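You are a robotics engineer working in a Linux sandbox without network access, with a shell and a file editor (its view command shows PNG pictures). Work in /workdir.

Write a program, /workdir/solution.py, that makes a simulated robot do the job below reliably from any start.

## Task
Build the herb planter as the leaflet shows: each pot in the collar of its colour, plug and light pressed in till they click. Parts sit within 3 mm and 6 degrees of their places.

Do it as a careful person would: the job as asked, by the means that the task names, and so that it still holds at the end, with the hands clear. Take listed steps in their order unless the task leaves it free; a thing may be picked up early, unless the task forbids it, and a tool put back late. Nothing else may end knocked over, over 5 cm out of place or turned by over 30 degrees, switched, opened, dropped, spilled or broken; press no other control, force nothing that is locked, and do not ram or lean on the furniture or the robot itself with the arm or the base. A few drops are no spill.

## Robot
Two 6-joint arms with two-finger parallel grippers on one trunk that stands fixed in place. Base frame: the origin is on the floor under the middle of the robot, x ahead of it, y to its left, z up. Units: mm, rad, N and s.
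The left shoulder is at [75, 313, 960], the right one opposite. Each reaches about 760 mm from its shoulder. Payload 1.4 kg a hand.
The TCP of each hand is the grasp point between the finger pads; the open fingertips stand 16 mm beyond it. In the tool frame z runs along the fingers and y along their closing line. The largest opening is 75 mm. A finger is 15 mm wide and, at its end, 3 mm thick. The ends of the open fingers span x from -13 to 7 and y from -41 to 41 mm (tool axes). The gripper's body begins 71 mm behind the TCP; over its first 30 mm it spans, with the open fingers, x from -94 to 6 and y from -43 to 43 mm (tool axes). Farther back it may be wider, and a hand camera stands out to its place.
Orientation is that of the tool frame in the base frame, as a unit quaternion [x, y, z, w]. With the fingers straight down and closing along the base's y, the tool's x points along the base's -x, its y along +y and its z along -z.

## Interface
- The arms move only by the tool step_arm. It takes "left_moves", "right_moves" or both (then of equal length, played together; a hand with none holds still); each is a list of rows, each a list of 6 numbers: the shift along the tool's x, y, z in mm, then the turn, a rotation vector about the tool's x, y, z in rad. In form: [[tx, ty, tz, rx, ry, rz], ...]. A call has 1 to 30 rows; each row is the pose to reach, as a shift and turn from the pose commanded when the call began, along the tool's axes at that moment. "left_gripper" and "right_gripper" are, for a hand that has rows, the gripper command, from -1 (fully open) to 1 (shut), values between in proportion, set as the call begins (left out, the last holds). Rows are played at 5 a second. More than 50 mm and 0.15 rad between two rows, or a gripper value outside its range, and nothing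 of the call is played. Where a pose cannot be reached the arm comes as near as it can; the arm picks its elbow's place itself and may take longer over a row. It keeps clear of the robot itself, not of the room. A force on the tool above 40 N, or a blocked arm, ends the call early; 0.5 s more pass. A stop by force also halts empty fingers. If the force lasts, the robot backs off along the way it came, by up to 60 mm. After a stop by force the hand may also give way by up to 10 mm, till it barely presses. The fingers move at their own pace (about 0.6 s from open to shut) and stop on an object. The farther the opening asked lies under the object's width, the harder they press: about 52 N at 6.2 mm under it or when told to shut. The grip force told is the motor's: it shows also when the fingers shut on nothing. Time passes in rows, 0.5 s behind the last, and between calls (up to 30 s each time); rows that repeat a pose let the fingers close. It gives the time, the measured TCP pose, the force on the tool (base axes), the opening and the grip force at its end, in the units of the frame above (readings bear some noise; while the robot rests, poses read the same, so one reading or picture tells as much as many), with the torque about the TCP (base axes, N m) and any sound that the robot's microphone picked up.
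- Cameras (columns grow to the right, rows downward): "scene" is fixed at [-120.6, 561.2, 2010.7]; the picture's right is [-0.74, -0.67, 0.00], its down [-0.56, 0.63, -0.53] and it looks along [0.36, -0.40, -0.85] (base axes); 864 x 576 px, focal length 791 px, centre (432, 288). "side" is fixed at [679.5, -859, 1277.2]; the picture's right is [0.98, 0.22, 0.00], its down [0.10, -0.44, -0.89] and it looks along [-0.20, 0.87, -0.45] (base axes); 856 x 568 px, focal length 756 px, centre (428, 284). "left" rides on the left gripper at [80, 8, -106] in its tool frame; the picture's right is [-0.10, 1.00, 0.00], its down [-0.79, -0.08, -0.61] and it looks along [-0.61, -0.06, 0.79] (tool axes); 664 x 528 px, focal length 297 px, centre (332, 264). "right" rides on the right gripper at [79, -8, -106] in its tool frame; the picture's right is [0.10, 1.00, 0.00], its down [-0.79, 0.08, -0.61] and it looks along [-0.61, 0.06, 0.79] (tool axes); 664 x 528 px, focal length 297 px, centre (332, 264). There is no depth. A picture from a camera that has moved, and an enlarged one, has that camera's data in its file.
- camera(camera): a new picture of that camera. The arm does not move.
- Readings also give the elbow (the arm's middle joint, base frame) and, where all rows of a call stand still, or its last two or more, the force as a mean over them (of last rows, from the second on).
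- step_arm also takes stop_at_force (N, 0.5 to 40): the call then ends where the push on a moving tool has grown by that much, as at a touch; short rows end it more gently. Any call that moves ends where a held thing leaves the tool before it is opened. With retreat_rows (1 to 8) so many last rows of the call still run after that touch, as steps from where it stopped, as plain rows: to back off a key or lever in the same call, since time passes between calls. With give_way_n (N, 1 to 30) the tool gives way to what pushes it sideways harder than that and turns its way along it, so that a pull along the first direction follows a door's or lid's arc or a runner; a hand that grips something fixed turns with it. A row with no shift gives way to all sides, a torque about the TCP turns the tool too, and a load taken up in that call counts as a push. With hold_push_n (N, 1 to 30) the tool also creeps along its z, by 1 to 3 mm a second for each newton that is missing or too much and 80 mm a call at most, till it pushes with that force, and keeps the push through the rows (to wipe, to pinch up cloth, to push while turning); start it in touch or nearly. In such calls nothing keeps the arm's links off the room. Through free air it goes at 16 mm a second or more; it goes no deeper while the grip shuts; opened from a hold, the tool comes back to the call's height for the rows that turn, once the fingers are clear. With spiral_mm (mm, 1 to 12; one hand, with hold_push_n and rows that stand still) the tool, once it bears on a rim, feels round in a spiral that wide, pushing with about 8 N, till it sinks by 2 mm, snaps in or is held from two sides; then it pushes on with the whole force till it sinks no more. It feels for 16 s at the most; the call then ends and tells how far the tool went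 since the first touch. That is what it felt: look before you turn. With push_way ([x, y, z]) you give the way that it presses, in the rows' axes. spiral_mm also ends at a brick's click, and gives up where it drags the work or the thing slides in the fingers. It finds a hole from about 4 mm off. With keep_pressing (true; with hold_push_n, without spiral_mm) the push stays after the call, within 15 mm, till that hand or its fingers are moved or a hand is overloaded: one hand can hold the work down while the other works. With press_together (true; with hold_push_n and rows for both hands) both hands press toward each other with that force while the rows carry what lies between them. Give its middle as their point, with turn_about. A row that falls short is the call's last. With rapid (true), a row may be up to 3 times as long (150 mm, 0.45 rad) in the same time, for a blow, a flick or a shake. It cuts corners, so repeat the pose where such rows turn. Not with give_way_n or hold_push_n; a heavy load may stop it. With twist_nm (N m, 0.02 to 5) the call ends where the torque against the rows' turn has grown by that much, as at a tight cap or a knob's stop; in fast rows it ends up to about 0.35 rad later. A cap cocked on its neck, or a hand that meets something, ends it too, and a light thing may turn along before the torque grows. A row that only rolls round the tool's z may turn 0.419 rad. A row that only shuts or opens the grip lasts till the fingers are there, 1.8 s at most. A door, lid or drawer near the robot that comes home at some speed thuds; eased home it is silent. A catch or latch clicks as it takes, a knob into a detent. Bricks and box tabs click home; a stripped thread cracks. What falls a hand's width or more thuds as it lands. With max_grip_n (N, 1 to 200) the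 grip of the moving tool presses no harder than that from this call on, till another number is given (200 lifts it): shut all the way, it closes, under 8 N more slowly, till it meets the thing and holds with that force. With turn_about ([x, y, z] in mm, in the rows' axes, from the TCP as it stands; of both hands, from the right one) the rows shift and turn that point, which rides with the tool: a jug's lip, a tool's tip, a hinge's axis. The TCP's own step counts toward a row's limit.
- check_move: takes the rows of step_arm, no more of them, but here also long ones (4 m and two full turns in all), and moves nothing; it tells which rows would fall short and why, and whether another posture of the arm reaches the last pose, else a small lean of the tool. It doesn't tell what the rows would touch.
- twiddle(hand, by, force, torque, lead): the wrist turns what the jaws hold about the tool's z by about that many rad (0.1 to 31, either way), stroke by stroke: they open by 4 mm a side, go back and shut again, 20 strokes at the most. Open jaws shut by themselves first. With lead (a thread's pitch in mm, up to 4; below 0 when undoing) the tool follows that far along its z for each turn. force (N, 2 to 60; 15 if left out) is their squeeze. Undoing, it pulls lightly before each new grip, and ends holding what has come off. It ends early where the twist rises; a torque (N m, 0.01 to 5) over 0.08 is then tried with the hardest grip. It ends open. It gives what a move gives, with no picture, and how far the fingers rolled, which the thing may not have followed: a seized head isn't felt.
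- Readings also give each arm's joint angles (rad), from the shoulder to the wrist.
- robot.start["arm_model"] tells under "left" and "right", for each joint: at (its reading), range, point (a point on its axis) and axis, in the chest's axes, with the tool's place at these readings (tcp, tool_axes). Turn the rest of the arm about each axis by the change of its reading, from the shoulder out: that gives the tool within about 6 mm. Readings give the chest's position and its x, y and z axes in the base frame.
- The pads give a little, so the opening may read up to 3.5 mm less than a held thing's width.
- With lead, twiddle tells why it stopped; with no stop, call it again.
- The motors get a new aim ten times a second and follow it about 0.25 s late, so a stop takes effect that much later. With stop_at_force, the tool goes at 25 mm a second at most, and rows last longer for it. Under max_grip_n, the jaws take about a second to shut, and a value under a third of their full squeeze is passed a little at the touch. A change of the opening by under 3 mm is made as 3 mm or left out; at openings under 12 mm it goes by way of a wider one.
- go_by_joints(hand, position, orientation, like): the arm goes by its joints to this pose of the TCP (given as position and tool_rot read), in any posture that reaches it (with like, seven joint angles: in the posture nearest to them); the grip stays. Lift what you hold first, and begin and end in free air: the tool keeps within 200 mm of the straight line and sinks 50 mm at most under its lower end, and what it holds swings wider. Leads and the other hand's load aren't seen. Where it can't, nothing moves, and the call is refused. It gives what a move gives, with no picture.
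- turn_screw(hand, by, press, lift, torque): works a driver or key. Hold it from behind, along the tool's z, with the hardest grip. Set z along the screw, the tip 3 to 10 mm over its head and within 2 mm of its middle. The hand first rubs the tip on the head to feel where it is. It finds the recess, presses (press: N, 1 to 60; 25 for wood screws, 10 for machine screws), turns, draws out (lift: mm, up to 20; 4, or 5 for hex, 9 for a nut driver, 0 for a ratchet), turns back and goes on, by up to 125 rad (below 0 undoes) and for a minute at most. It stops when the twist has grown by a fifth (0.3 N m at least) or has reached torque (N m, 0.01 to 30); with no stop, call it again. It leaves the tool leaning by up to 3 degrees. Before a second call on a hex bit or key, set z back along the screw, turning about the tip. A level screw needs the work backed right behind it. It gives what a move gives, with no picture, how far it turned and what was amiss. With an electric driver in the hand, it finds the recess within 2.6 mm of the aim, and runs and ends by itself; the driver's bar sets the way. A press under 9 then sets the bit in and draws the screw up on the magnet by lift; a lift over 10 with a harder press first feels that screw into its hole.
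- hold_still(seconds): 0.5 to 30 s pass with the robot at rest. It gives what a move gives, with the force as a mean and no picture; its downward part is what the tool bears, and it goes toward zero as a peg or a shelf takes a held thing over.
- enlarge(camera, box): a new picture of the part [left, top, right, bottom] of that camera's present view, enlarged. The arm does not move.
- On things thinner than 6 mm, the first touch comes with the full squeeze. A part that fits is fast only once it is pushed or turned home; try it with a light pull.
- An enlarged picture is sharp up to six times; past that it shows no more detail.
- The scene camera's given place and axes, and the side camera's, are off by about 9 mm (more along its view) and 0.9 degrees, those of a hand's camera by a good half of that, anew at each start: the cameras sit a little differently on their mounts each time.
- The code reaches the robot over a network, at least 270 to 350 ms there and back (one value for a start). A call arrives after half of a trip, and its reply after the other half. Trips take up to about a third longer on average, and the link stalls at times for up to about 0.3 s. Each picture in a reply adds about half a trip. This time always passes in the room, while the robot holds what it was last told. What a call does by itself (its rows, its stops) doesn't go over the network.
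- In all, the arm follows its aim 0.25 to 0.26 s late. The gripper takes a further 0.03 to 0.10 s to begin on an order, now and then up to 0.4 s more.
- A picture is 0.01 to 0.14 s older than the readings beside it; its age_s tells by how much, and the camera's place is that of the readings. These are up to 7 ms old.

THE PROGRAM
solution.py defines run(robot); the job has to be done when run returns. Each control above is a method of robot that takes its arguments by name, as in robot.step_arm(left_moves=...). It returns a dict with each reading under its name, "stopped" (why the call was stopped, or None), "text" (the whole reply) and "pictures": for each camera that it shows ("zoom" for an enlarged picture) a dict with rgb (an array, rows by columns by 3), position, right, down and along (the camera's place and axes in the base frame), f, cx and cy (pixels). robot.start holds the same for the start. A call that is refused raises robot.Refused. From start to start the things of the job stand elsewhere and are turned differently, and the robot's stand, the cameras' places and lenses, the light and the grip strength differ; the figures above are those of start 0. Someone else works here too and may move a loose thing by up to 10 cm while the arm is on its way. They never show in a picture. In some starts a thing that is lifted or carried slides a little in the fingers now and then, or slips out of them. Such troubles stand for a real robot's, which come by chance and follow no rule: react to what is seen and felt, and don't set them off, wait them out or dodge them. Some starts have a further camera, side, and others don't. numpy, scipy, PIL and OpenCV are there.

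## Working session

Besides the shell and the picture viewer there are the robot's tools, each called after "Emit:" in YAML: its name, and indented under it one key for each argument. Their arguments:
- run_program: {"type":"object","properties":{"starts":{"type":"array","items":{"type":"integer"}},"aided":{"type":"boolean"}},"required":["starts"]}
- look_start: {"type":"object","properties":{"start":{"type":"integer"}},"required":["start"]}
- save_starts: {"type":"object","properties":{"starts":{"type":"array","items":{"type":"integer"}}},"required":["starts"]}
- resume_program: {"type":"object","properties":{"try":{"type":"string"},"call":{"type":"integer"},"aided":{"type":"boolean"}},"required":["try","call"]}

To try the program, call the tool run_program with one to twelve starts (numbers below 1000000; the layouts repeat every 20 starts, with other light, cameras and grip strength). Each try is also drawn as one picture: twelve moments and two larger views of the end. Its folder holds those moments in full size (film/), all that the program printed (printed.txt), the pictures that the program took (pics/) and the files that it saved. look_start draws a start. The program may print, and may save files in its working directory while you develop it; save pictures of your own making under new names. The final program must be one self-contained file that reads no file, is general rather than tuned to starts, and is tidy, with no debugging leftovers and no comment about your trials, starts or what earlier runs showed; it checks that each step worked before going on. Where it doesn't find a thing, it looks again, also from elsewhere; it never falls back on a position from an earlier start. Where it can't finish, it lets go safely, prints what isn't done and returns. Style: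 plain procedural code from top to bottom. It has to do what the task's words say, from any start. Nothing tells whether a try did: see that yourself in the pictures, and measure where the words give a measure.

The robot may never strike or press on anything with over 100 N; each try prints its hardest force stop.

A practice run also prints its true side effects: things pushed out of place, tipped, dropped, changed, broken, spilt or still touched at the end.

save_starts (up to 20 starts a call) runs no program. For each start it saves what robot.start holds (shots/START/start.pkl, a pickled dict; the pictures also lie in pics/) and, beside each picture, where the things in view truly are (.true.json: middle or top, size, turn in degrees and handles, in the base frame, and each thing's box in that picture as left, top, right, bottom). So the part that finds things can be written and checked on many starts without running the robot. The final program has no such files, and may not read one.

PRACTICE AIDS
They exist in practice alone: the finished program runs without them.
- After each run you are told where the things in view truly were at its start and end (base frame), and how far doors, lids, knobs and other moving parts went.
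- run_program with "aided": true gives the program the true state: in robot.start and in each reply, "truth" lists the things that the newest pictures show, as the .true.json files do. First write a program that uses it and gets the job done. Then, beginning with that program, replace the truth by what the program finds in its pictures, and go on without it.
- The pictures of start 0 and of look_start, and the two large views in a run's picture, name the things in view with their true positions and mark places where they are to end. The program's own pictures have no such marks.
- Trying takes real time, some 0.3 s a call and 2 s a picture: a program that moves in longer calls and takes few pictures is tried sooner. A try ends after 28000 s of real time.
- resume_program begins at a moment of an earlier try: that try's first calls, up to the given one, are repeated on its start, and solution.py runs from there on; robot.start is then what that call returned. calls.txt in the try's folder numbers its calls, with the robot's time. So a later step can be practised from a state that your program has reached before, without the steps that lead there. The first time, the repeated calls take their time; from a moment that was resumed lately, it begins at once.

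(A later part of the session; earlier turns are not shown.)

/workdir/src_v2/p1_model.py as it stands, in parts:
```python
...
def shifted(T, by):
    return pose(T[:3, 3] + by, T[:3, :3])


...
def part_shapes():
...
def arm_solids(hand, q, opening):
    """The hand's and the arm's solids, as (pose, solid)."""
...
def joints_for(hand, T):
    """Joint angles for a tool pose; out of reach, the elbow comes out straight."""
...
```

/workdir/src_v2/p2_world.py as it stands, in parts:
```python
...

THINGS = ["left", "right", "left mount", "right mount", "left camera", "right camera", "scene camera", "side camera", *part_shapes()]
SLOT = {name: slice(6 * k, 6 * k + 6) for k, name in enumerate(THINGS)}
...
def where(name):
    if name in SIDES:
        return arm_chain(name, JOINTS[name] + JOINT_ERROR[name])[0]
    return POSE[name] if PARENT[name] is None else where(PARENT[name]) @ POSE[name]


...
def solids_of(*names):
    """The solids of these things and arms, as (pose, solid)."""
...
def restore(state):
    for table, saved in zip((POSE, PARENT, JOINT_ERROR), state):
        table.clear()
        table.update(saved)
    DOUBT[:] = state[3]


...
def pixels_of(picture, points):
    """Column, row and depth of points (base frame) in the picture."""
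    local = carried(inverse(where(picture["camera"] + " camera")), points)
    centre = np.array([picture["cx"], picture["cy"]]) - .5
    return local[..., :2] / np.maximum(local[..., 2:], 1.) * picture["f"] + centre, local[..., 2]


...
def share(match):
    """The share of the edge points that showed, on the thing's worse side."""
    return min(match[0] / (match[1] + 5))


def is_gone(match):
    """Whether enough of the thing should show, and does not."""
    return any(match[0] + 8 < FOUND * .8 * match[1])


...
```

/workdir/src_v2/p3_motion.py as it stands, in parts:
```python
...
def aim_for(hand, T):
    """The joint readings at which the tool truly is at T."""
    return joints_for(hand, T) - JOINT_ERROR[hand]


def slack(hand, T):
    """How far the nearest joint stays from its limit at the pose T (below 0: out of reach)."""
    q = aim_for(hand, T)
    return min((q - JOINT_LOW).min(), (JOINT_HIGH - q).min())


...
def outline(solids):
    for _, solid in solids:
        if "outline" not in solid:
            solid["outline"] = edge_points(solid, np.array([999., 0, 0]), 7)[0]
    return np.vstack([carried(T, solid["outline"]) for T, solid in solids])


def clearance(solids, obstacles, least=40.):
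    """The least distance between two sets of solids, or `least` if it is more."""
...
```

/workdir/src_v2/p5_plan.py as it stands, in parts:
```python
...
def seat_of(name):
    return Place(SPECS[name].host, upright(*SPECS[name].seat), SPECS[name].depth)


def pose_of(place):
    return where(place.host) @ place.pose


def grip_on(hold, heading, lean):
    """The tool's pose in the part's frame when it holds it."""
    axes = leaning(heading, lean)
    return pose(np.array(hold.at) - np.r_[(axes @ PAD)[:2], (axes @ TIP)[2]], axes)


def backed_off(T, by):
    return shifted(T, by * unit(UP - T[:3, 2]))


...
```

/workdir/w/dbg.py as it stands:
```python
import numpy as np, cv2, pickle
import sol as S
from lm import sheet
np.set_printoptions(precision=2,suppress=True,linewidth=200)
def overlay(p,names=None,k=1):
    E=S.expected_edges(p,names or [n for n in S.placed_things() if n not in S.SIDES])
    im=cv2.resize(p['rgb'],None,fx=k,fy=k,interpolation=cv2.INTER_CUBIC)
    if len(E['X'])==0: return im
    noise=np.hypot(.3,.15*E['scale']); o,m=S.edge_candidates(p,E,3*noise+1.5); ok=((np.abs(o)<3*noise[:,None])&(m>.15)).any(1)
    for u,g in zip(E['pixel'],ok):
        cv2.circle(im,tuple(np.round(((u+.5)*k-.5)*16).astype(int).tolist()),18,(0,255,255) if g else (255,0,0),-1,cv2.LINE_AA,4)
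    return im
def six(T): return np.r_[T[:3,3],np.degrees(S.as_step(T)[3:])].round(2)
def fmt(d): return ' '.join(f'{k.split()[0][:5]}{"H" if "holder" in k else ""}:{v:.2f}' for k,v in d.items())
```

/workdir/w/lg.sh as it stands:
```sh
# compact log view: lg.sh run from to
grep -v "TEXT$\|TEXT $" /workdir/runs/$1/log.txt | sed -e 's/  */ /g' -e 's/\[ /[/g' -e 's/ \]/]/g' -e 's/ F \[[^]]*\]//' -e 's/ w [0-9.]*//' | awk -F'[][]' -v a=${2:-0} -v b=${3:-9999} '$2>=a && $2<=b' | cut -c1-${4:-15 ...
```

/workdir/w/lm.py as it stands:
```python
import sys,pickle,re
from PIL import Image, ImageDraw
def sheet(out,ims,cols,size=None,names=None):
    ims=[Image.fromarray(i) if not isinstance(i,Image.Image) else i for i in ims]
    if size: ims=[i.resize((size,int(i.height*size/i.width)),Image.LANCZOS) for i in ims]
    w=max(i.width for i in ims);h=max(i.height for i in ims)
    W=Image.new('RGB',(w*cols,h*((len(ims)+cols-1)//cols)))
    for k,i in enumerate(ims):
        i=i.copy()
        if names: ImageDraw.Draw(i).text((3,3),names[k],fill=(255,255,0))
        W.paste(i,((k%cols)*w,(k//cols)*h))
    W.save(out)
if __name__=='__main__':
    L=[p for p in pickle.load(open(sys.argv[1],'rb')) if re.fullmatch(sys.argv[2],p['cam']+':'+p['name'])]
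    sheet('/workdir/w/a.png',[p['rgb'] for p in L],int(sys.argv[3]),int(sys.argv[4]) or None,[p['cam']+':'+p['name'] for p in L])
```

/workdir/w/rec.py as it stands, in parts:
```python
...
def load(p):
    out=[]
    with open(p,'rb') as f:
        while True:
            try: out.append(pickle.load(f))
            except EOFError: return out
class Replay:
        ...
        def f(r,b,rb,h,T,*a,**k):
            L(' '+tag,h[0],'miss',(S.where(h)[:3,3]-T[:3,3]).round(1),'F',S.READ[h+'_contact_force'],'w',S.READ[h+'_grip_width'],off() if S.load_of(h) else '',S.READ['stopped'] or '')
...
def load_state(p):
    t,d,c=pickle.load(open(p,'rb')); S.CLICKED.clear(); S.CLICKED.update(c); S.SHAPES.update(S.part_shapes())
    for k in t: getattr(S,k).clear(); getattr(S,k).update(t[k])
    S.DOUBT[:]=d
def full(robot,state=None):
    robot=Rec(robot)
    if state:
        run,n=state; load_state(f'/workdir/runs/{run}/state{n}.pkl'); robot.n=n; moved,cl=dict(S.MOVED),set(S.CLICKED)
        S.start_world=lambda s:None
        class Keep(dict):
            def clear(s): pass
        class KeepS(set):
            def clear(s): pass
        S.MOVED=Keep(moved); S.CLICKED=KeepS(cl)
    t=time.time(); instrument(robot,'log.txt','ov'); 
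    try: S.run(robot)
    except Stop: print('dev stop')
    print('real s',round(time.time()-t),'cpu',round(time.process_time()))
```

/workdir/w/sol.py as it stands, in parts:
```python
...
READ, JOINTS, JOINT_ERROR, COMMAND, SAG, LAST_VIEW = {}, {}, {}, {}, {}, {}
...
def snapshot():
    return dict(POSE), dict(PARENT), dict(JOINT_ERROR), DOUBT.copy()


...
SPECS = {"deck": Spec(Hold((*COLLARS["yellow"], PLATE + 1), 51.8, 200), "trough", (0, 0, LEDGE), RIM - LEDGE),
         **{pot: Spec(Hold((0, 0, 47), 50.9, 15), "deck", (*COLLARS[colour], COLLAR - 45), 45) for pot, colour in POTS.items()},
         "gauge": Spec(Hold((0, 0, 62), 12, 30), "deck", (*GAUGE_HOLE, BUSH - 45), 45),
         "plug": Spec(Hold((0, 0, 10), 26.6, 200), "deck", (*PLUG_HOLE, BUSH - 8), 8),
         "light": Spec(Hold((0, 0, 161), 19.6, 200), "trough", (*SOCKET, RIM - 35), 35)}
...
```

View /workdir/start0/pics/000_scene.png

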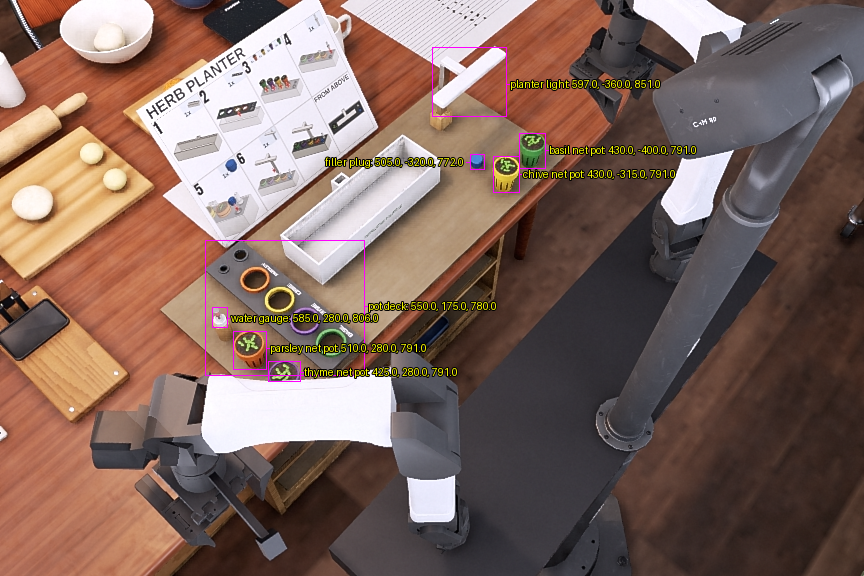

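```bash
cd /workdir; for s in 41 43 44 46 49 47 50 52; do echo "== $s"; n=$(grep -n "PLAN light" runs/029_start$s/log.txt | head -1 | sed -e 's/.*\[\([0-9]*\)\].*/\1/'); grep -v "TEXT$\|TEXT $" runs/029_start$s/log.txt | sed -e 's/  */ /g' -e 's/\[ /[/g' -e 's/ \]/]/g' | awk -F'[][]' -v a=$n '$2>=a && $2<=a+32' | grep -A4 "PLAN\|grip . (0" | cut -c1-170 | grep -v "^--" | awk 'NR==1||NR>5'; done
```

```text
== 41
[488] PLAN light right head -0 lean 57 spin 0 to trough t 1665
[506] grip r (0, 200) 19.8 53.6
[507] glide r miss [-5.5 -3.1 -42.2] F [3.8, 0.4, -9.1] w 19.5 inhand [-0.6 -8.8 174.4 -94.2 94.1 49.1] 
[509] fit risc troug:0.73 light:0.34 inhand [-0.1 -2.2 174.7 -96.8 94. 48.7] dR [-1. 0.8 -0.4]
[509] fit risc light:0.75 inhand [0.8 -5.3 178. -98.8 96.2 46.2] dR [0.2 0.7 0.2]
[509] PRINT Trouble: the right arm has no free way
[510] grip r (0, 200) 19.5 54.5
[511] glide r miss [-2.6 -0.1 -11.] F [0.3, -0.2, -1.7] w 19.5 
[512] travel r miss [-5.2 0.1 -3.3] F [-6.5, 0.3, -3.6] w 19.5 
[513] travel l miss [2.2 -0.7 -1.6] F [0.6, -1.1, 0.3] w 30.0 
[516] settle r miss [-1.4 0.3 -1.2] F [-5.2, 0.3, -2.6] w 19.5 
== 43
[455] PLAN light right head 0 lean 58 spin 0 to trough t 1550
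[469] grip r (0, 200) 20.5 50.2
[470] glide r miss [-6.9 -4. -46.3] F [5.4, 1.1, -9.1] w 19.8 inhand [2.1 -5.2 175.2 -90.6 96.6 48.5] 
[472] fit risc troug:0.09 light:0.08 inhand [2.1 -5.2 175.2 -90.6 96.6 48.5] dR [0. 0. 0.]
[472] fit risc light:0.53 inhand [-0.1 -14. 182.7 -94.3 90.4 52.4] dR [1.5 -0. -0.]
[474] travel r miss [-29.5 -77.2 -89.8] F [-5.3, -15.5, -13.2] w 21.4 inhand [-0.1 -14. 182.7 -94.3 90.4 52.4] 
[486] grip r (0, 200) 19.0 49.7
[487] glide r miss [-0.1 59. 55.7] F [-4.4, -2.7, -3.6] w 19.0 
== 44
[455] PLAN light right head -0 lean 57 spin 0 to trough t 1604
[472] grip r (0, 200) 20.3 59.6
[473] glide r miss [-6.3 -3.1 -46.3] F [3.4, 1.9, -10.9] w 19.6 inhand [3.4 -6.3 174.7 -91.2 96.2 48.4] 
[475] fit risc troug:0.08 light:0.24 inhand [3.4 -6.3 174.7 -91.2 96.2 48.4] dR [0. 0. 0.]
[475] fit risc light:0.66 inhand [0.7 -15.9 176.9 -97.2 94.3 48.6] dR [2.3 1.1 0.6]
[477] travel r miss [-28.1 -69.2 -74.3] F [-5.0, -13.5, -12.7] w 21.0 inhand [0.7 -15.9 176.9 -97.2 94.3 48.6] 
== 46
[507] PLAN light right head -0 lean 57 spin 0 to trough t 1700
[525] grip r (0, 200) 19.6 57.7
[526] glide r miss [-3. 1.5 -8.] F [1.1, -0.9, -1.2] w 19.6 inhand [0.9 -8.1 174.3 -94. 94.4 49.] 
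[528] fit risc troug:0.76 light:0.69 inhand [0.3 -1.4 173.9 -95.3 95.7 47.6] dR [-1.4 -0. -0.2]
[529] travel r miss [-3.2 0.2 0.2] F [-5.8, -4.0, -3.7] w 19.6 off [-0.5 -5.2 60.2 -0.7 0.2 0.7] 
[530] travel l miss [-2.3 3.5 5.4] F [-4.5, 1.3, -0.6] w 19.0 
== 49
[487] PLAN light right head -0 lean 57 spin 0 to trough t 1627
[502] grip r (0, 200) 19.6 57.6
[503] glide r miss [-1.4 -2. -29.6] F [7.9, -1.1, -6.1] w 18.8 inhand [-0. -7.4 175. -94. 94. 49.2] 
[505] fit risc troug:0.81 light:0.23 inhand [-0.4 -22.8 175.2 -90.8 91. 51.8] dR [1.3 0.3 0.4]
[505] fit risc light:0.23 inhand [-0.4 -22.8 175.2 -90.8 91. 51.8] dR [0. 0. 0.]
[505] PRINT Trouble: the light is not where it was
[506] grip r (0, 200) 18.8 57.7
[507] glide r miss [-0.7 -0.3 -28.9] F [6.3, -1.1, -6.4] w 18.8 
[508] travel r miss [-0.8 -4.2 -38.6] F [13.6, -0.9, -7.0] w 18.8 
[509] travel l miss [3.9 1.7 2.3] F [2.5, 0.6, 0.9] w 29.6 
[512] settle r miss [-1.2 1. -2.4] F [-2.6, 0.3, -1.7] w 18.8 
== 47
[434] PLAN light right head -0 lean 57 spin 0 to trough t 1471
[447] grip r (0, 200) 19.7 52.4
[448] glide r miss [-4.3 1.1 -12.9] F [1.0, -0.1, -1.7] w 19.7 inhand [-0. -7.9 174.7 -93.9 94.3 48.9] 
[450] fit risc troug:0.83 light:0.65 inhand [0.1 -3.4 173.2 -94.6 96. 47.7] dR [-1.5 0.4 0.1]
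[450] PRINT Trouble: the right arm has no free way
[450] STATE 450
[451] grip r (0, 200) 19.7 51.7
[452] glide r miss [-3.9 0.7 -10.8] F [-2.7, 0.5, -2.8] w 19.7 
[453] travel r miss [-6.6 0.9 -4.6] F [-6.0, 1.3, -2.1] w 19.7 
[454] travel l miss [3.7 2.5 4.4] F [1.5, 0.3, 1.5] w 18.8 
[457] settle r miss [-0.9 -0.5 -1.8] F [1.5, 0.3, -0.9] w 19.7 
== 50
[461] PLAN light right head -0 lean 57 spin 0 to trough t 1566
[475] grip r (0, 200) 19.8 50.7
[476] glide r miss [-4.5 0.7 -9.1] F [-6.4, 0.6, -3.1] w 19.5 inhand [0.2 -8.8 173.8 -94.1 94.1 49.1] 
[478] fit risc troug:0.82 light:0.46 inhand [0.5 -7.1 174.1 -96.1 94.2 48.3] dR [0.2 -0.6 -0.1]
[479] travel r miss [-3.3 -0.8 -1.2] F [-4.3, -2.3, -3.1] w 19.5 off [1.6 -6.1 58.7 -0.9 -0.3 0.7] 
[480] travel l miss [-1.9 3.7 6.6] F [-5.1, 1.1, -2.2] w 18.9 
== 52
[565] PLAN light right head -0 lean 57 spin 0 to trough t 2002
[584] grip r (0, 200) 19.7 54.2
[585] glide r miss [-4.8 -0.6 -10.1] F [0.4, -0.6, 0.4] w 19.6 inhand [-0.4 -8.2 174.7 -94.2 94.2 49.] 
[587] fit risc troug:0.84 light:0.73 inhand [0.2 -3.2 174.7 -94.6 95.6 47.4] dR [0.4 0.2 0.5]
[588] travel r miss [-3.1 -4.7 2.2] F [-6.5, -4.1, -4.7] w 19.6 off [3.7 -4.8 62.2 -0.6 0.3 0.2] 
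[589] travel l miss [0.6 5.1 3.4] F [-5.3, 0.6, -1.3] w 19.0 
```

```bash
cd /workdir/w; cat > rp.py <<'E'
"""replays a recorded run with the present sol, dumping the state before each fit"""
import sys,pickle,numpy as np,time
import rec, sol as S
run=sys.argv[1]
L=rec.load(f'/workdir/runs/{run}/rec.pkl')
for i,(n,kw,r) in enumerate(L):
    for k,p in r.get('pictures',{}).items(): p['n']=(i,k)
class R:
    class Refused(Exception): pass
    start=L[0][2]; n=0
    def __getattr__(s,n):
        def call(**kw):
            s.n+=1
            if s.n>=len(L) or L[s.n][0]!=n or L[s.n][1].keys()!=kw.keys(): raise EOFError(s.n)
            return L[s.n][2]
        return call
robot=R(); out=open(f'/workdir/runs/{run}/fits.pkl','wb'); f=S.fit
def fit(pics,names,rounds=3):
    b=(S.snapshot(),dict(S.JOINTS),{h:S.READ[h+'_grip_width'] for h in S.SIDES})
    r=f(pics,names,rounds)
    pickle.dump(dict(n=robot.n,state=b,pics=[(p['n'],p['camera']) for p in pics],names=list(names),rounds=rounds,result=r,caller=sys._getframe(1).f_code.co_name,part=sys._getframe(1).f_locals.get('name')),out); out.flush()
    return r
S.fit=fit; S.print=lambda *a:None
try: S.run(robot)
except EOFError as e: print(run,'ended at',e,'of',len(L),round(time.process_time()))
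else: print(run,'done',robot.n,len(L),round(time.process_time()))
E
mkdir -p old; cp sol.py rec.py dbg.py lm.py rp.py old/; cd old; (for s in 42 45 51 43 41 48; do OMP_NUM_THREADS=1 python rp.py 029_start$s; done > ../o1.txt 2>&1 &) ; (for s in 52 50 44 46 47 49; do OMP_NUM_THREADS=1 python rp.py 029_start$s; done > ../o2.txt 2>&1 &); cd /workdir; for s in 41 47 50; do sh w/lg.sh 029_start$s 0 9999 110 | grep -A1 "PLAN\|grip . (0" | grep "PLAN\|glide"; done
```

```text
[16] PLAN deck left head 60 lean 45 spin 0 to trough t 56
[36] glide l miss [-2.9 -0.7 -7.6] inhand [1.7 -6.2 21.3 -69.1 119.6 28.8] 
[85] PLAN parsley pot left head -15 lean 60 spin -22 to deck t 279
[102] glide l miss [-3.8 -0.5 -4.] inhand [-2.4 -7.5 59.8 -76.4 99.7 44.3] 
[143] PLAN chive pot right head -0 lean 36 spin 53 to deck t 462
[157] glide r miss [-4.9 0.2 -4.] inhand [0.2 -5.8 62.9 -107.4 107.2 33.8] 
[198] PLAN thyme pot left head -23 lean 40 spin -8 to deck t 654
[214] glide l miss [-4.8 -0.9 -3.5] inhand [-3.1 -5.3 63. -80. 119.7 29.3] 
[255] PLAN basil pot right head -45 lean 45 spin 90 to deck t 845
[272] glide r miss [-3.1 0.9 -2.6] inhand [-5.6 -4.3 61.5 -52.5 126.5 21.7] 
[313] PLAN gauge none
[313] PLAN gauge left head -7 lean 35 spin -30 to board t 1045
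[330] glide l miss [-2.9 -0.3 -2.] inhand [-0.2 -5.5 77.4 -99.4 113.3 31.4] 
[364] PLAN gauge right head 38 lean 35 spin -60 to deck t 1199
[381] glide r miss [-3.2 -1.3 -1.7] inhand [6.3 -2.4 77.5 -162.5 32.2 51.] 
[427] PLAN plug right head -3 lean 30 spin 0 to deck t 1436
[442] glide r miss [-3.2 0.7 -2.9] inhand [-0.4 -4.8 26.7 -110.1 110.4 29.6] 
[488] PLAN light right head -0 lean 57 spin 0 to trough t 1665
[507] glide r miss [-5.5 -3.1 -42.2] inhand [-0.6 -8.8 174.4 -94.2 94.1 49.1] 
[511] glide r miss [-2.6 -0.1 -11.] 
[564] PLAN light right head -0 lean 57 spin 0 to trough t 1966
[581] glide r miss [-3.2 -0. -10.7] inhand [0.4 -8.3 174.4 -94.2 94.1 49.] 
[585] glide r miss [-3.6 -0.6 -10.7] 
[632] PLAN light right head 0 lean 57 spin 0 to trough t 2205
[651] glide r miss [-0.4 0. -8.1] inhand [0.2 -8.1 175. -94.3 94. 49.] 
[655] glide r miss [-4.2 -0.8 -11.5] 
[687] PLAN light right head 0 lean 57 spin 0 to trough t 2401
[706] glide r miss [-4.6 0.6 -12.3] inhand [0.5 -7.6 175.5 -94. 94.1 49.] 
[710] glide r miss [-3.8 0.2 -9.7] 
[748] PLAN light right head 0 lean 57 spin 0 to trough t 2566
[769] glide r miss [-5.2 -0.2 -11.8] inhand [-0.1 -7.4 175.5 -94.1 93.9 49.] 
[16] PLAN deck left head 68 lean 45 spin 0 to trough t 58
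[33] glide l miss [-1.7 -0.9 -5.1] inhand [1.4 -5.8 21.9 -77.3 116. 32.3] 
[76] PLAN parsley pot left head -30 lean 60 spin -8 to deck t 246
[93] glide l miss [-3.5 0.5 -5.1] inhand [-4. -7.4 59.8 -61.8 107. 35.6] 
[134] PLAN chive pot right head -0 lean 35 spin 53 to deck t 433
[150] glide r miss [-4.8 0.9 -4.1] inhand [0.3 -5.7 63.5 -107.3 107.2 33.7] 
[191] PLAN thyme pot left head -37 lean 40 spin 7 to deck t 624
[210] glide l miss [-4.1 0.9 -2.4] inhand [-4.8 -5.7 61.5 -63.2 127.7 22.8] 
[251] PLAN basil pot right head -45 lean 45 spin 90 to deck t 822
[269] glide r miss [-3. -0.1 -3.3] inhand [-4.7 -4.7 62.3 -52.3 126.4 21.8] 
[310] PLAN gauge left head -7 lean 70 spin -38 to deck t 1021
[329] glide l miss [-1.1 0.3 -3.9] inhand [-0.6 -9.4 72.5 -77.1 88.1 54.] 
[369] PLAN plug right head -1 lean 30 spin 0 to deck t 1239
[387] glide r miss [-1.7 -0.4 -2.] inhand [0.4 -5. 26.5 -110.3 110.4 29.5] 
[434] PLAN light right head -0 lean 57 spin 0 to trough t 1471
[448] glide r miss [-4.3 1.1 -12.9] inhand [-0. -7.9 174.7 -93.9 94.3 48.9] 
[452] glide r miss [-3.9 0.7 -10.8] 
[498] PLAN light right head -0 lean 57 spin 0 to trough t 1702
[516] glide r miss [-4. 0.3 -10.3] inhand [-0.2 -8.5 174.9 -94.3 94.1 49.] 
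[16] PLAN deck left head 67 lean 45 spin 0 to trough t 63
[33] glide l miss [-2.9 -0.9 -4.7] inhand [2.2 -6.7 21.5 -77.1 115.9 32.1] 
[82] PLAN parsley pot left head -23 lean 55 spin -22 to deck t 280
[102] glide l miss [-4.2 -0.5 -4.2] inhand [-3.7 -7.1 61. -72.1 107.6 37.6] 
[143] PLAN chive pot right head -0 lean 30 spin 45 to deck t 463
[162] glide r miss [-4.3 -1.1 -2.9] inhand [0.4 -5.8 63.2 -110.4 110.6 29.5] 
[202] PLAN thyme pot left head 22 lean 35 spin -60 to deck t 672
[220] PLAN thyme pot left head -8 lean 40 spin -30 to deck t 725
[240] glide l miss [-2.3 -1.2 -4.3] inhand [-0.7 -7.5 62.7 -96.3 109.8 34.9] 
[281] PLAN basil pot right head 22 lean 45 spin 30 to deck t 949
[300] glide r miss [-2.7 1.6 -5.] inhand [2.8 -6.2 62.8 -122.2 81.5 50.6] 
[341] PLAN gauge left head -7 lean 70 spin -38 to deck t 1129
[358] glide l miss [-1.4 1.6 -3.7] inhand [-0.2 -9.7 71.5 -77.1 88.1 53.9] 
[400] PLAN plug right head -0 lean 30 spin 15 to deck t 1344
[421] glide r miss [-1.7 -1.2 -2.5] inhand [-0.2 -5.7 27.2 -110.6 110.4 29.4] 
[461] PLAN light right head -0 lean 57 spin 0 to trough t 1566
[476] glide r miss [-4.5 0.7 -9.1] inhand [0.2 -8.8 173.8 -94.1 94.1 49.1] 
```

```bash
cd /workdir; sh w/lg.sh 029_start48 60 330 140 | grep -v " fit " | head -90
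```

```text
[62] feel_in l miss [-1.1 1.5 -6.7] off [-1.7 -1.3 0.8 -0.6 0.5 0.4] 
[67] glide l miss [0.8 -0.4 3.9] off [0.5 0.9 0.9 0.2 -0.4 0.] 
[72] glide l miss [0.8 1.2 0.1] 
[73] grip l (58.8,) 59.0 0.0
[74] glide l miss [5. -3.1 9.3] 
[78] STATE 78
[79] travel l miss [9.6 -0.6 8.] 
[80] travel r miss [-0.7 1.1 -0.6] 
[85] STOCK done: ['deck']
[85] PLAN parsley pot left head -15 lean 60 spin -22 to deck t 280
[86] grip l (68.9,) 68.8 0.0
[87] travel l miss [10. 3.2 18.5] 
[90] glide l miss [7.3 -0.3 12.1] 
[94] settle l miss [-0.6 0. 0.3] 
[97] glide l miss [-0.2 -0.1 0.4] 
[99] settle l miss [0.2 0.1 -0.4] 
[101] settle l miss [0.2 0.7 0.] 
[102] grip l (0, 15) 50.0 11.1
[103] glide l miss [-3.7 -0.3 -5.1] inhand [-2.1 -7.7 59.6 -76.6 99.8 44.4] 
[107] travel l miss [-2.5 1.6 12.1] off [-0.7 -2.3 82.2 0.4 0.1 -0.6] 
[108] travel r miss [0.5 -3.6 4.3] 
[112] settle l miss [-0.2 -0.9 0.1] off [0.8 0.4 70.1 0.1 -0. -0.1] 
[117] settle l miss [0.2 -0.7 -0.5] off [0.6 0.6 50.5 0. -0.1 0.] 
[122] glide l miss [1.4 -1.3 7.6] off [0.8 2.8 40.7 0.8 -0.1 -0.1] 
[127] glide l miss [1.5 -0. 4.3] off [-0.4 1.7 1.4 0.3 -0.1 0.] 
[132] glide l miss [0.6 0.4 0.3] 
[133] grip l (57.9,) 57.6 0.0
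[134] glide l miss [3. -2.5 5.7] 
[138] STATE 138
[139] travel l miss [6.3 1.4 4.9] 
[140] travel r miss [0.7 2.3 -5.3] 
[145] STOCK done: ['deck', 'parsl']
[145] PLAN chive pot right head -1 lean 35 spin 53 to deck t 455
[146] grip r (68.9,) 69.1 0.0
[147] travel r miss [2.3 -0.4 5.4] 
[150] glide r miss [-1.2 -0.5 -0.5] 
[151] settle r miss [-0.7 -0.4 -0.5] 
[154] glide r miss [0.5 -0. 0.6] 
[156] settle r miss [0. -0.9 0.3] 
[159] settle r miss [-0.4 -0.4 -0.5] 
[160] grip r (0, 15) 50.0 11.7
[161] glide r miss [-3.5 -0.4 -3.9] inhand [0.8 -5.7 63. -107.1 107.3 33.7] 
[164] TEXT stopped in row 7 (right hand): the held thing left the tool; the commanded pose is now the measured one
[164] PRINT Trouble: the right arm was stopped: stopped in row 7 (right hand): the held thing left the tool; the commanded pose is now the m
[164] STATE 164
[165] grip r (0, 15) 4.7 0.1
[166] glide r miss [-2. 0.1 -1.6] 
[167] travel r miss [2.3 -1.6 6.6] 
[168] travel l miss [7.6 0.1 8.7] 
[169] settle r miss [0.3 -0.2 0.5] 
[173] PRINT Trouble: the chive pot is not where it was
[173] STATE 173
[174] grip r (0, 15) 0.0 24.4
[175] travel l miss [10.3 1.1 4.6] 
[176] travel r miss [0.4 -0.5 -5.1] 
[181] FIND chive pot True [400.1 -314.4 762.1 -0.2 -0.1 -90.1]
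[181] STOCK done: ['deck', 'parsl']
[181] PLAN chive pot right head 30 lean 35 spin 15 to deck t 560
[182] grip r (68.9,) 69.1 0.0
[183] travel r miss [1.2 -2.5 0.2] 
[186] glide r miss [-0.3 -0.5 -0.2] 
[189] settle r miss [-0.5 0.2 -0.6] 
[192] glide r miss [1. -0.5 0.8] 
[195] settle r miss [-0.8 -0.4 -0.1] 
[197] settle r miss [0.4 0.1 -0.6] 
[198] grip r (0, 15) 50.0 9.4
[199] glide r miss [-3.1 0.6 -3.2] inhand [3. -4.1 62.8 -135.8 78.4 43.] 
[203] travel r miss [-1.1 -1.7 2.6] off [1.4 -1.3 72.7 0.1 -0.1 0.6] 
[204] travel l miss [6.8 -2. 12.1] 
[207] settle r miss [0.1 1.5 2.2] off [-1.5 0.7 72.2 0.1 0.1 0.2] 
[213] settle r miss [-1.4 -0.8 -4.9] off [0.5 -2.3 46. -0.7 -0. 0.1] 
[218] glide r miss [0.5 0.8 2.5] off [-0.6 1.3 35.5 0.5 0. 0.] 
[223] glide r miss [0.4 0.4 3.2] off [-0.5 0.9 0.3 0.3 0.2 0.1] 
[228] glide r miss [0.1 1.2 0.5] 
[229] grip r (57.9,) 58.3 0.1
[230] glide r miss [1.7 0.8 1.5] 
[234] STATE 234
[235] travel l miss [4.6 1.3 -1.7] 
[236] travel r miss [5.7 -0.3 3.4] 
[241] STOCK done: ['deck', 'parsl', 'chive']
[241] PLAN thyme pot left head -30 lean 40 spin 0 to deck t 752
[242] grip l (68.9,) 68.8 0.0
[243] travel l miss [10.3 5. 9.7] 
[246] glide l miss [9.1 3.3 4.8] 
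[250] settle l miss [1. 0.1 0.7] 
[253] glide l miss [1.1 1.3 1.] 
[256] settle l miss [0.3 0.5 0.5] 
[258] settle l miss [-0.1 -0.4 -1.] 
[259] grip l (0, 15) 49.7 16.4
[260] TEXT heard: thud, thud, thud
```

```bash
cd /workdir/w; python - <<'E'
import rec,numpy as np
L=rec.load('/workdir/runs/029_start48/rec.pkl')
for i in (160,161,164,165,259,260,261,262):
    n,kw,r=L[i]
    print(i,n,{k:(len(v) if isinstance(v,list) else v) for k,v in kw.items()}, r['clock'], [ (h,r[h+'_position'],r[h+'_grip_width'],r[h+'_grip_force']) for h in('left','right')], r['stopped'])
print(L[260][2]['text'])
E
sed -n '158,166p;257,263p' /workdir/runs/029_start48/calls.txt | cut -c1-200; cat /workdir/runs/030_start48/printed.txt | head -20
```

```text
160 step_arm {'right_moves': 8, 'max_grip_n': 15, 'right_gripper': 1.0} 387.5 [('left', [347.7, 379.6, 1031.0], 57.6, 0.1), ('right', [428.4, -316.6, 820.5], 50.0, 11.7)] None
161 step_arm {'right_moves': 17} 391.9 [('left', [347.7, 379.6, 1031.1], 57.6, 0.1), ('right', [424.7, -317.4, 847.0], 50.0, 12.0)] None
164 step_arm {'right_moves': 30} 396.0 [('left', [347.6, 379.6, 1031.1], 57.6, 0.0), ('right', [375.3, -315.3, 903.9], 43.6, 0.0)] stopped in row 7 (right hand): the held thing left the tool; the commanded pose is now the measured one
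165 step_arm {'right_moves': 8, 'max_grip_n': 15, 'right_gripper': 1.0} 398.5 [('left', [347.7, 379.6, 1031.1], 57.6, 0.0), ('right', [375.1, -315.3, 903.9], 4.7, 0.1)] None
259 step_arm {'left_moves': 8, 'max_grip_n': 15, 'left_gripper': 1.0} 635.9 [('left', [423.6, 280.4, 815.4], 49.7, 16.4), ('right', [347.6, -376.8, 1031.4], 58.3, 0.1)] None
260 step_arm {'left_moves': 16} 639.5 [('left', [420.9, 278.6, 845.1], 32.0, 0.0), ('right', [347.5, -376.7, 1031.4], 58.3, 0.0)] stopped in row 13 (left hand): the held thing left the tool; the commanded pose is now the measured one
158 380.2 s step_arm
159 383.7 s step_arm
160 387.5 s step_arm
161 391.9 s step_arm
162 392.2 s enlarge
163 392.8 s enlarge
164 396.0 s step_arm
165 398.5 s step_arm
166 402.7 s step_arm
257 627.9 s enlarge
258 632.0 s step_arm
259 635.9 s step_arm
260 639.5 s step_arm
261 639.8 s enlarge
262 640.4 s enlarge
263 643.8 s step_arm
49.7 39.0
stopped in row 12 (left hand): the held thing left the tool; the commanded pose is now the measured one 9.4 0.1 False
None 0.0 44.3 False
None 0.0 44.2 False
None 0.0 44.8 FalseTraceback (most recent call last):
  File "<stdin>", line 5, in <module>
KeyError: 'clock'
```

```bash
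cd /workdir/w; cat o1.txt o2.txt; cat > k2.py <<'E'
import rec,sol as S,numpy as np,glob,re
from dbg import six
np.set_printoptions(precision=2,suppress=True,linewidth=200)
for s in (41,43,44,46,47,49,50,52):
    run=f'/workdir/runs/029_start{s}'
    t=open(run+'/log.txt').read(); i=t.index('PLAN light'); n=int(re.findall(r'STATE (\d+)',t[:i])[-1])
    rec.load_state(f'{run}/state{n}.pkl')
    goal=S.pose_of(S.seat_of('light')); print(s,'mount',S.where('right mount')[:3,3],'goal',goal[:3,3],'err',np.degrees(S.JOINT_ERROR['right']))
    for lean in (50,55,60,65):
        g=S.grip_on(S.SPECS['light'].hold,90*S.DEG,lean*S.DEG)
        sl=[S.slack('right',S.shifted(goal,h*S.UP)@g) for h in (0,41,50,60)]
        st=S.where('light')
        room=[S.clearance(S.arm_solids('right',S.joints_for('right',S.backed_off(st@g,b)),37)[2:],S.solids_of('light')) for b in (0,10,20,40,70)]
        print('   ',lean,np.array(sl),np.array(room),np.degrees(S.aim_for('right',goal@g)).round())
E
python k2.py 2>&1 | head -24
```

```text
41 mount [  57.5  -302.24  959.1 ] goal [644.59 -73.2  795.95] err [-0.13  0.68 -0.18 -0.47  0.31 -0.21]
    50 [ 0.01 -0.48 -0.48 -0.48] [ 8.7  10.84 16.41 32.45 40.  ] [ 26.  53.  42.  39. -19.  18.]
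    55 [ 0.27  0.05 -0.02 -0.11] [ 7.46 10.77 15.01 30.3  40.  ] [ 26.  46.  56.  26. -21.  16.]
    60 [0.45 0.29 0.25 0.19] [ 4.34  9.58 13.47 27.28 40.  ] [ 27.  42.  67.  14. -23.  15.]
    65 [0.6  0.47 0.44 0.4 ] [ 0.08  5.76 12.   24.19 40.  ] [ 27.  40.  75.   3. -25.  13.]
43 mount [  57.9  -297.72  958.89] goal [643.09 -68.22 796.94] err [ 0.11  0.5  -0.31 -0.68 -0.26 -2.23]
    50 [ 0.04 -0.47 -0.47 -0.47] [ 8.7  10.86 16.4  32.52 40.  ] [ 25.  52.  43.  39. -19.  20.]
    55 [ 0.28  0.07  0.01 -0.08] [ 7.46 10.79 14.99 30.35 40.  ] [ 26.  46.  57.  26. -21.  18.]
    60 [0.46 0.31 0.26 0.21] [ 4.34  9.6  13.49 27.32 40.  ] [ 27.  42.  68.  14. -23.  17.]
    65 [0.61 0.48 0.45 0.41] [ 0.08  5.78 12.03 24.23 40.  ] [ 27.  39.  76.   3. -24.  15.]
44 mount [  54.93 -298.35  962.55] goal [639.9  -69.99 796.53] err [-0.78  0.7  -0.05 -1.07  1.7  -1.41]
    50 [ 0.03 -0.48 -0.48 -0.48] [ 8.7  10.85 16.42 32.43 40.  ] [ 26.  52.  43.  39. -22.  20.]
    55 [ 0.28  0.07  0.   -0.08] [ 7.46 10.77 15.01 30.29 40.  ] [ 27.  46.  57.  26. -24.  18.]
    60 [0.46 0.3  0.26 0.21] [ 4.34  9.59 13.46 27.26 40.  ] [ 28.  42.  67.  15. -26.  17.]
    65 [0.6  0.48 0.44 0.41] [ 0.08  5.76 11.99 24.17 40.  ] [ 28.  40.  76.   4. -27.  15.]
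46 mount [  69.83 -295.3   954.79] goal [639.93 -69.63 792.42] err [ 0.21  1.52 -0.94  3.57 -0.87 -2.43]
    50 [ 0.22 -0.05 -0.14 -0.31] [ 8.7  10.85 16.43 32.39 40.  ] [ 26.  45.  54.  31. -18.  21.]
    55 [0.42 0.24 0.19 0.12] [ 7.46 10.77 15.02 30.26 40.  ] [ 26.  41.  65.  19. -20.  19.]
    60 [0.58 0.44 0.4  0.35] [ 4.34  9.58 13.45 27.24 40.  ] [ 27.  37.  74.   8. -22.  18.]
    65 [0.72 0.59 0.56 0.53] [ 0.08  5.75 11.97 24.15 40.  ] [ 27.  35.  82.  -3. -24.  16.]
47 mount [  54.01 -298.31  961.63] goal [643.48 -70.3  795.64] err [ 0.2   0.79 -0.06 -1.64 -1.77  2.21]
    50 [ 0.   -0.48 -0.48 -0.48] [ 8.7  10.86 16.43 32.4  40.  ] [ 25.  53.  41.  40. -17.  15.]
    55 [ 0.26  0.04 -0.02 -0.11] [ 7.46 10.78 15.02 30.26 40.  ] [ 26.  47.  56.  27. -19.  13.]
    60 [0.44 0.29 0.24 0.19] [ 4.34  9.59 13.45 27.24 40.  ] [ 26.  43.  67.  15. -21.  12.]
```

```bash
sleep 420; cd /workdir/w; cat o1.txt o2.txt; ls -la /workdir/runs/029_start*/fits.pkl
```

```text
029_start42 ended at 855 of 855 175
029_start45 ended at 414 of 414 103
029_start51 ended at 299 of 299 125
029_start43 ended at 530 of 530 140
029_start52 done 636 637 160
029_start50 done 529 530 143
029_start44 ended at 678 of 678 206
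-rw-r--r-- 1 agent agent  4641850 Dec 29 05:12 /workdir/runs/029_start41/fits.pkl
-rw-r--r-- 1 agent agent 26664986 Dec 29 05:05 /workdir/runs/029_start42/fits.pkl
-rw-r--r-- 1 agent agent 20538495 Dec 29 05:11 /workdir/runs/029_start43/fits.pkl
-rw-r--r-- 1 agent agent 47521030 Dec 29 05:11 /workdir/runs/029_start44/fits.pkl
-rw-r--r-- 1 agent agent 14218601 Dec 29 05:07 /workdir/runs/029_start45/fits.pkl
-rw-r--r-- 1 agent agent  8710414 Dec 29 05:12 /workdir/runs/029_start46/fits.pkl
-rw-r--r-- 1 agent agent 19474041 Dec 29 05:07 /workdir/runs/029_start50/fits.pkl
-rw-r--r-- 1 agent agent 43418296 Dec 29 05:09 /workdir/runs/029_start51/fits.pkl
-rw-r--r-- 1 agent agent 25404746 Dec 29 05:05 /workdir/runs/029_start52/fits.pkl
```

```bash
cd /workdir/w; cat o1.txt o2.txt; pgrep -af rp.py; diff -r /workdir/src /workdir/src_v2 && echo same; cat > g1.py <<'E'
import sys,pickle,numpy as np,rec,sol as S
np.set_printoptions(precision=2,suppress=True,linewidth=200)
def fits(run):
    L=rec.load(f'/workdir/runs/{run}/rec.pkl'); F=[]
    with open(f'/workdir/runs/{run}/fits.pkl','rb') as f:
        while True:
            try: F.append(pickle.load(f))
            except Exception: break
    return L,F
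def setup(L,f):
    S.SHAPES.update(S.part_shapes()); S.restore(f['state'][0]); S.JOINTS.update(f['state'][1])
    for h,w in f['state'][2].items(): S.READ[h+'_grip_width']=w
    return [dict(L[i][2]['pictures'][k],camera=c) for (i,k),c in f['pics']]
if __name__=='__main__':
    for s in range(41,53):
        try: L,F=fits(f'029_start{s}')
        except Exception as e: print(s,e); continue
        out=[]
        for f in F:
            if f['caller']=='look' and S.share(f['result'][f['part']])<.42: out.append(f"{f['n']}:{f['part'][:3]}{'G' if S.is_gone(f['result'][f['part']]) else ''}")
        print(s,sum(f['caller']=='look' for f in F),' '.join(out)[:400])
E
python g1.py
```

```text
029_start42 ended at 855 of 855 175
029_start45 ended at 414 of 414 103
029_start51 ended at 299 of 299 125
029_start43 ended at 530 of 530 140
029_start41 ended at 772 of 772 184
029_start52 done 636 637 160
029_start50 done 529 530 143
029_start44 ended at 678 of 678 206
029_start46 ended at 605 of 605 156
same
41 118 317:gau 323:gau 327:gau 332:gau 378:gau 390:gau 402:gau 502:lig 509:lig 576:lig 701:lig 764:lig
42 122 375:gau 435:gau 480:gau 508:gau 524:gauG 585:gau 650:gau 739:gau 769:gau 777:gau 788:gauG 801:gau 807:gauG 816:gauG 822:gauG 828:gauG 834:gauG 845:gauG 854:gauG
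43 77 88:par 93:par 198:thyG 323:gau 329:gau 333:gau 339:gau 347:gau 353:gau 358:gau 467:lig 472:ligG 485:ligG 496:ligG 507:ligG 518:ligG 529:ligG
44 79 328:gau 335:gau 341:gau 348:gau 356:gau 373:gau 469:lig 475:ligG 488:lig 494:ligG 505:lig 510:lig 537:ligG
45 58 93:par 314:gau 320:gau 326:gau 380:gau 392:gauG
46 91 102:par 128:par 336:gau 400:gau 522:lig 545:lig 555:lig 560:lig 564:lig 568:ligG 576:lig 580:ligG 588:ligG 596:ligG 604:ligG
47 64 326:gau 339:gau 345:gau 362:gau 389:plu
48 30 105:parG 173:chiG
49 [Errno 2] No such file or directory: '/workdir/runs/029_start49/fits.pkl'
50 77 213:thyG 345:gau 355:gau 473:lig
51 20 
52 94 103:par 322:gau 329:gau 332:gau 338:gau 347:gauG 395:gau 413:gau 417:gau 426:gau 569:lig 581:lig 629:lig
```

```bash
cd /workdir/w; cat > g2.py <<'E'
import sys,numpy as np,cv2,sol as S
from g1 import *
from dbg import overlay
from lm import sheet
ims=[];names=[]
for a in sys.argv[1].split(','):
    s,n=a.split(':'); L,F=fits(f'029_start{s}')
    f=[f for f in F if f['n']==int(n) and f['caller']=='look'][0]; pics=setup(L,f)
    r=S.fit(pics,f['names'])[f['part']]; print(a,r.tolist())
    for p in pics[:int(sys.argv[2])]:
        im=overlay(p,[f['part']],2); u=S.pixels_of(p,S.outline(S.solids_of(f['part'])))[0]*2
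        c=(u.min(0)+u.max(0))/2; h=max(np.ptp(u,axis=0).max()*.6,60)
        M=np.array([[160/h,0,160-c[0]*160/h],[0,160/h,160-c[1]*160/h]]); ims.append(cv2.warpAffine(im,M,(320,320),flags=cv2.INTER_AREA)); names.append(a+p['camera'])
sheet('a.png',ims,4,None,names)
E
python g2.py 52:347,45:392,42:524,41:317,48:105,47:326,41:502 3
```

```text
52:347 [[73, 15], [139, 83]]
45:392 [[40, 43], [174, 97]]
42:524 [[97, 25], [143, 150]]
41:317 [[40, 4], [44, 9]]
48:105 [[30, 26], [88, 106]]
47:326 [[30, 3], [59, 7]]
41:502 [[86, 96], [102, 237]]
```

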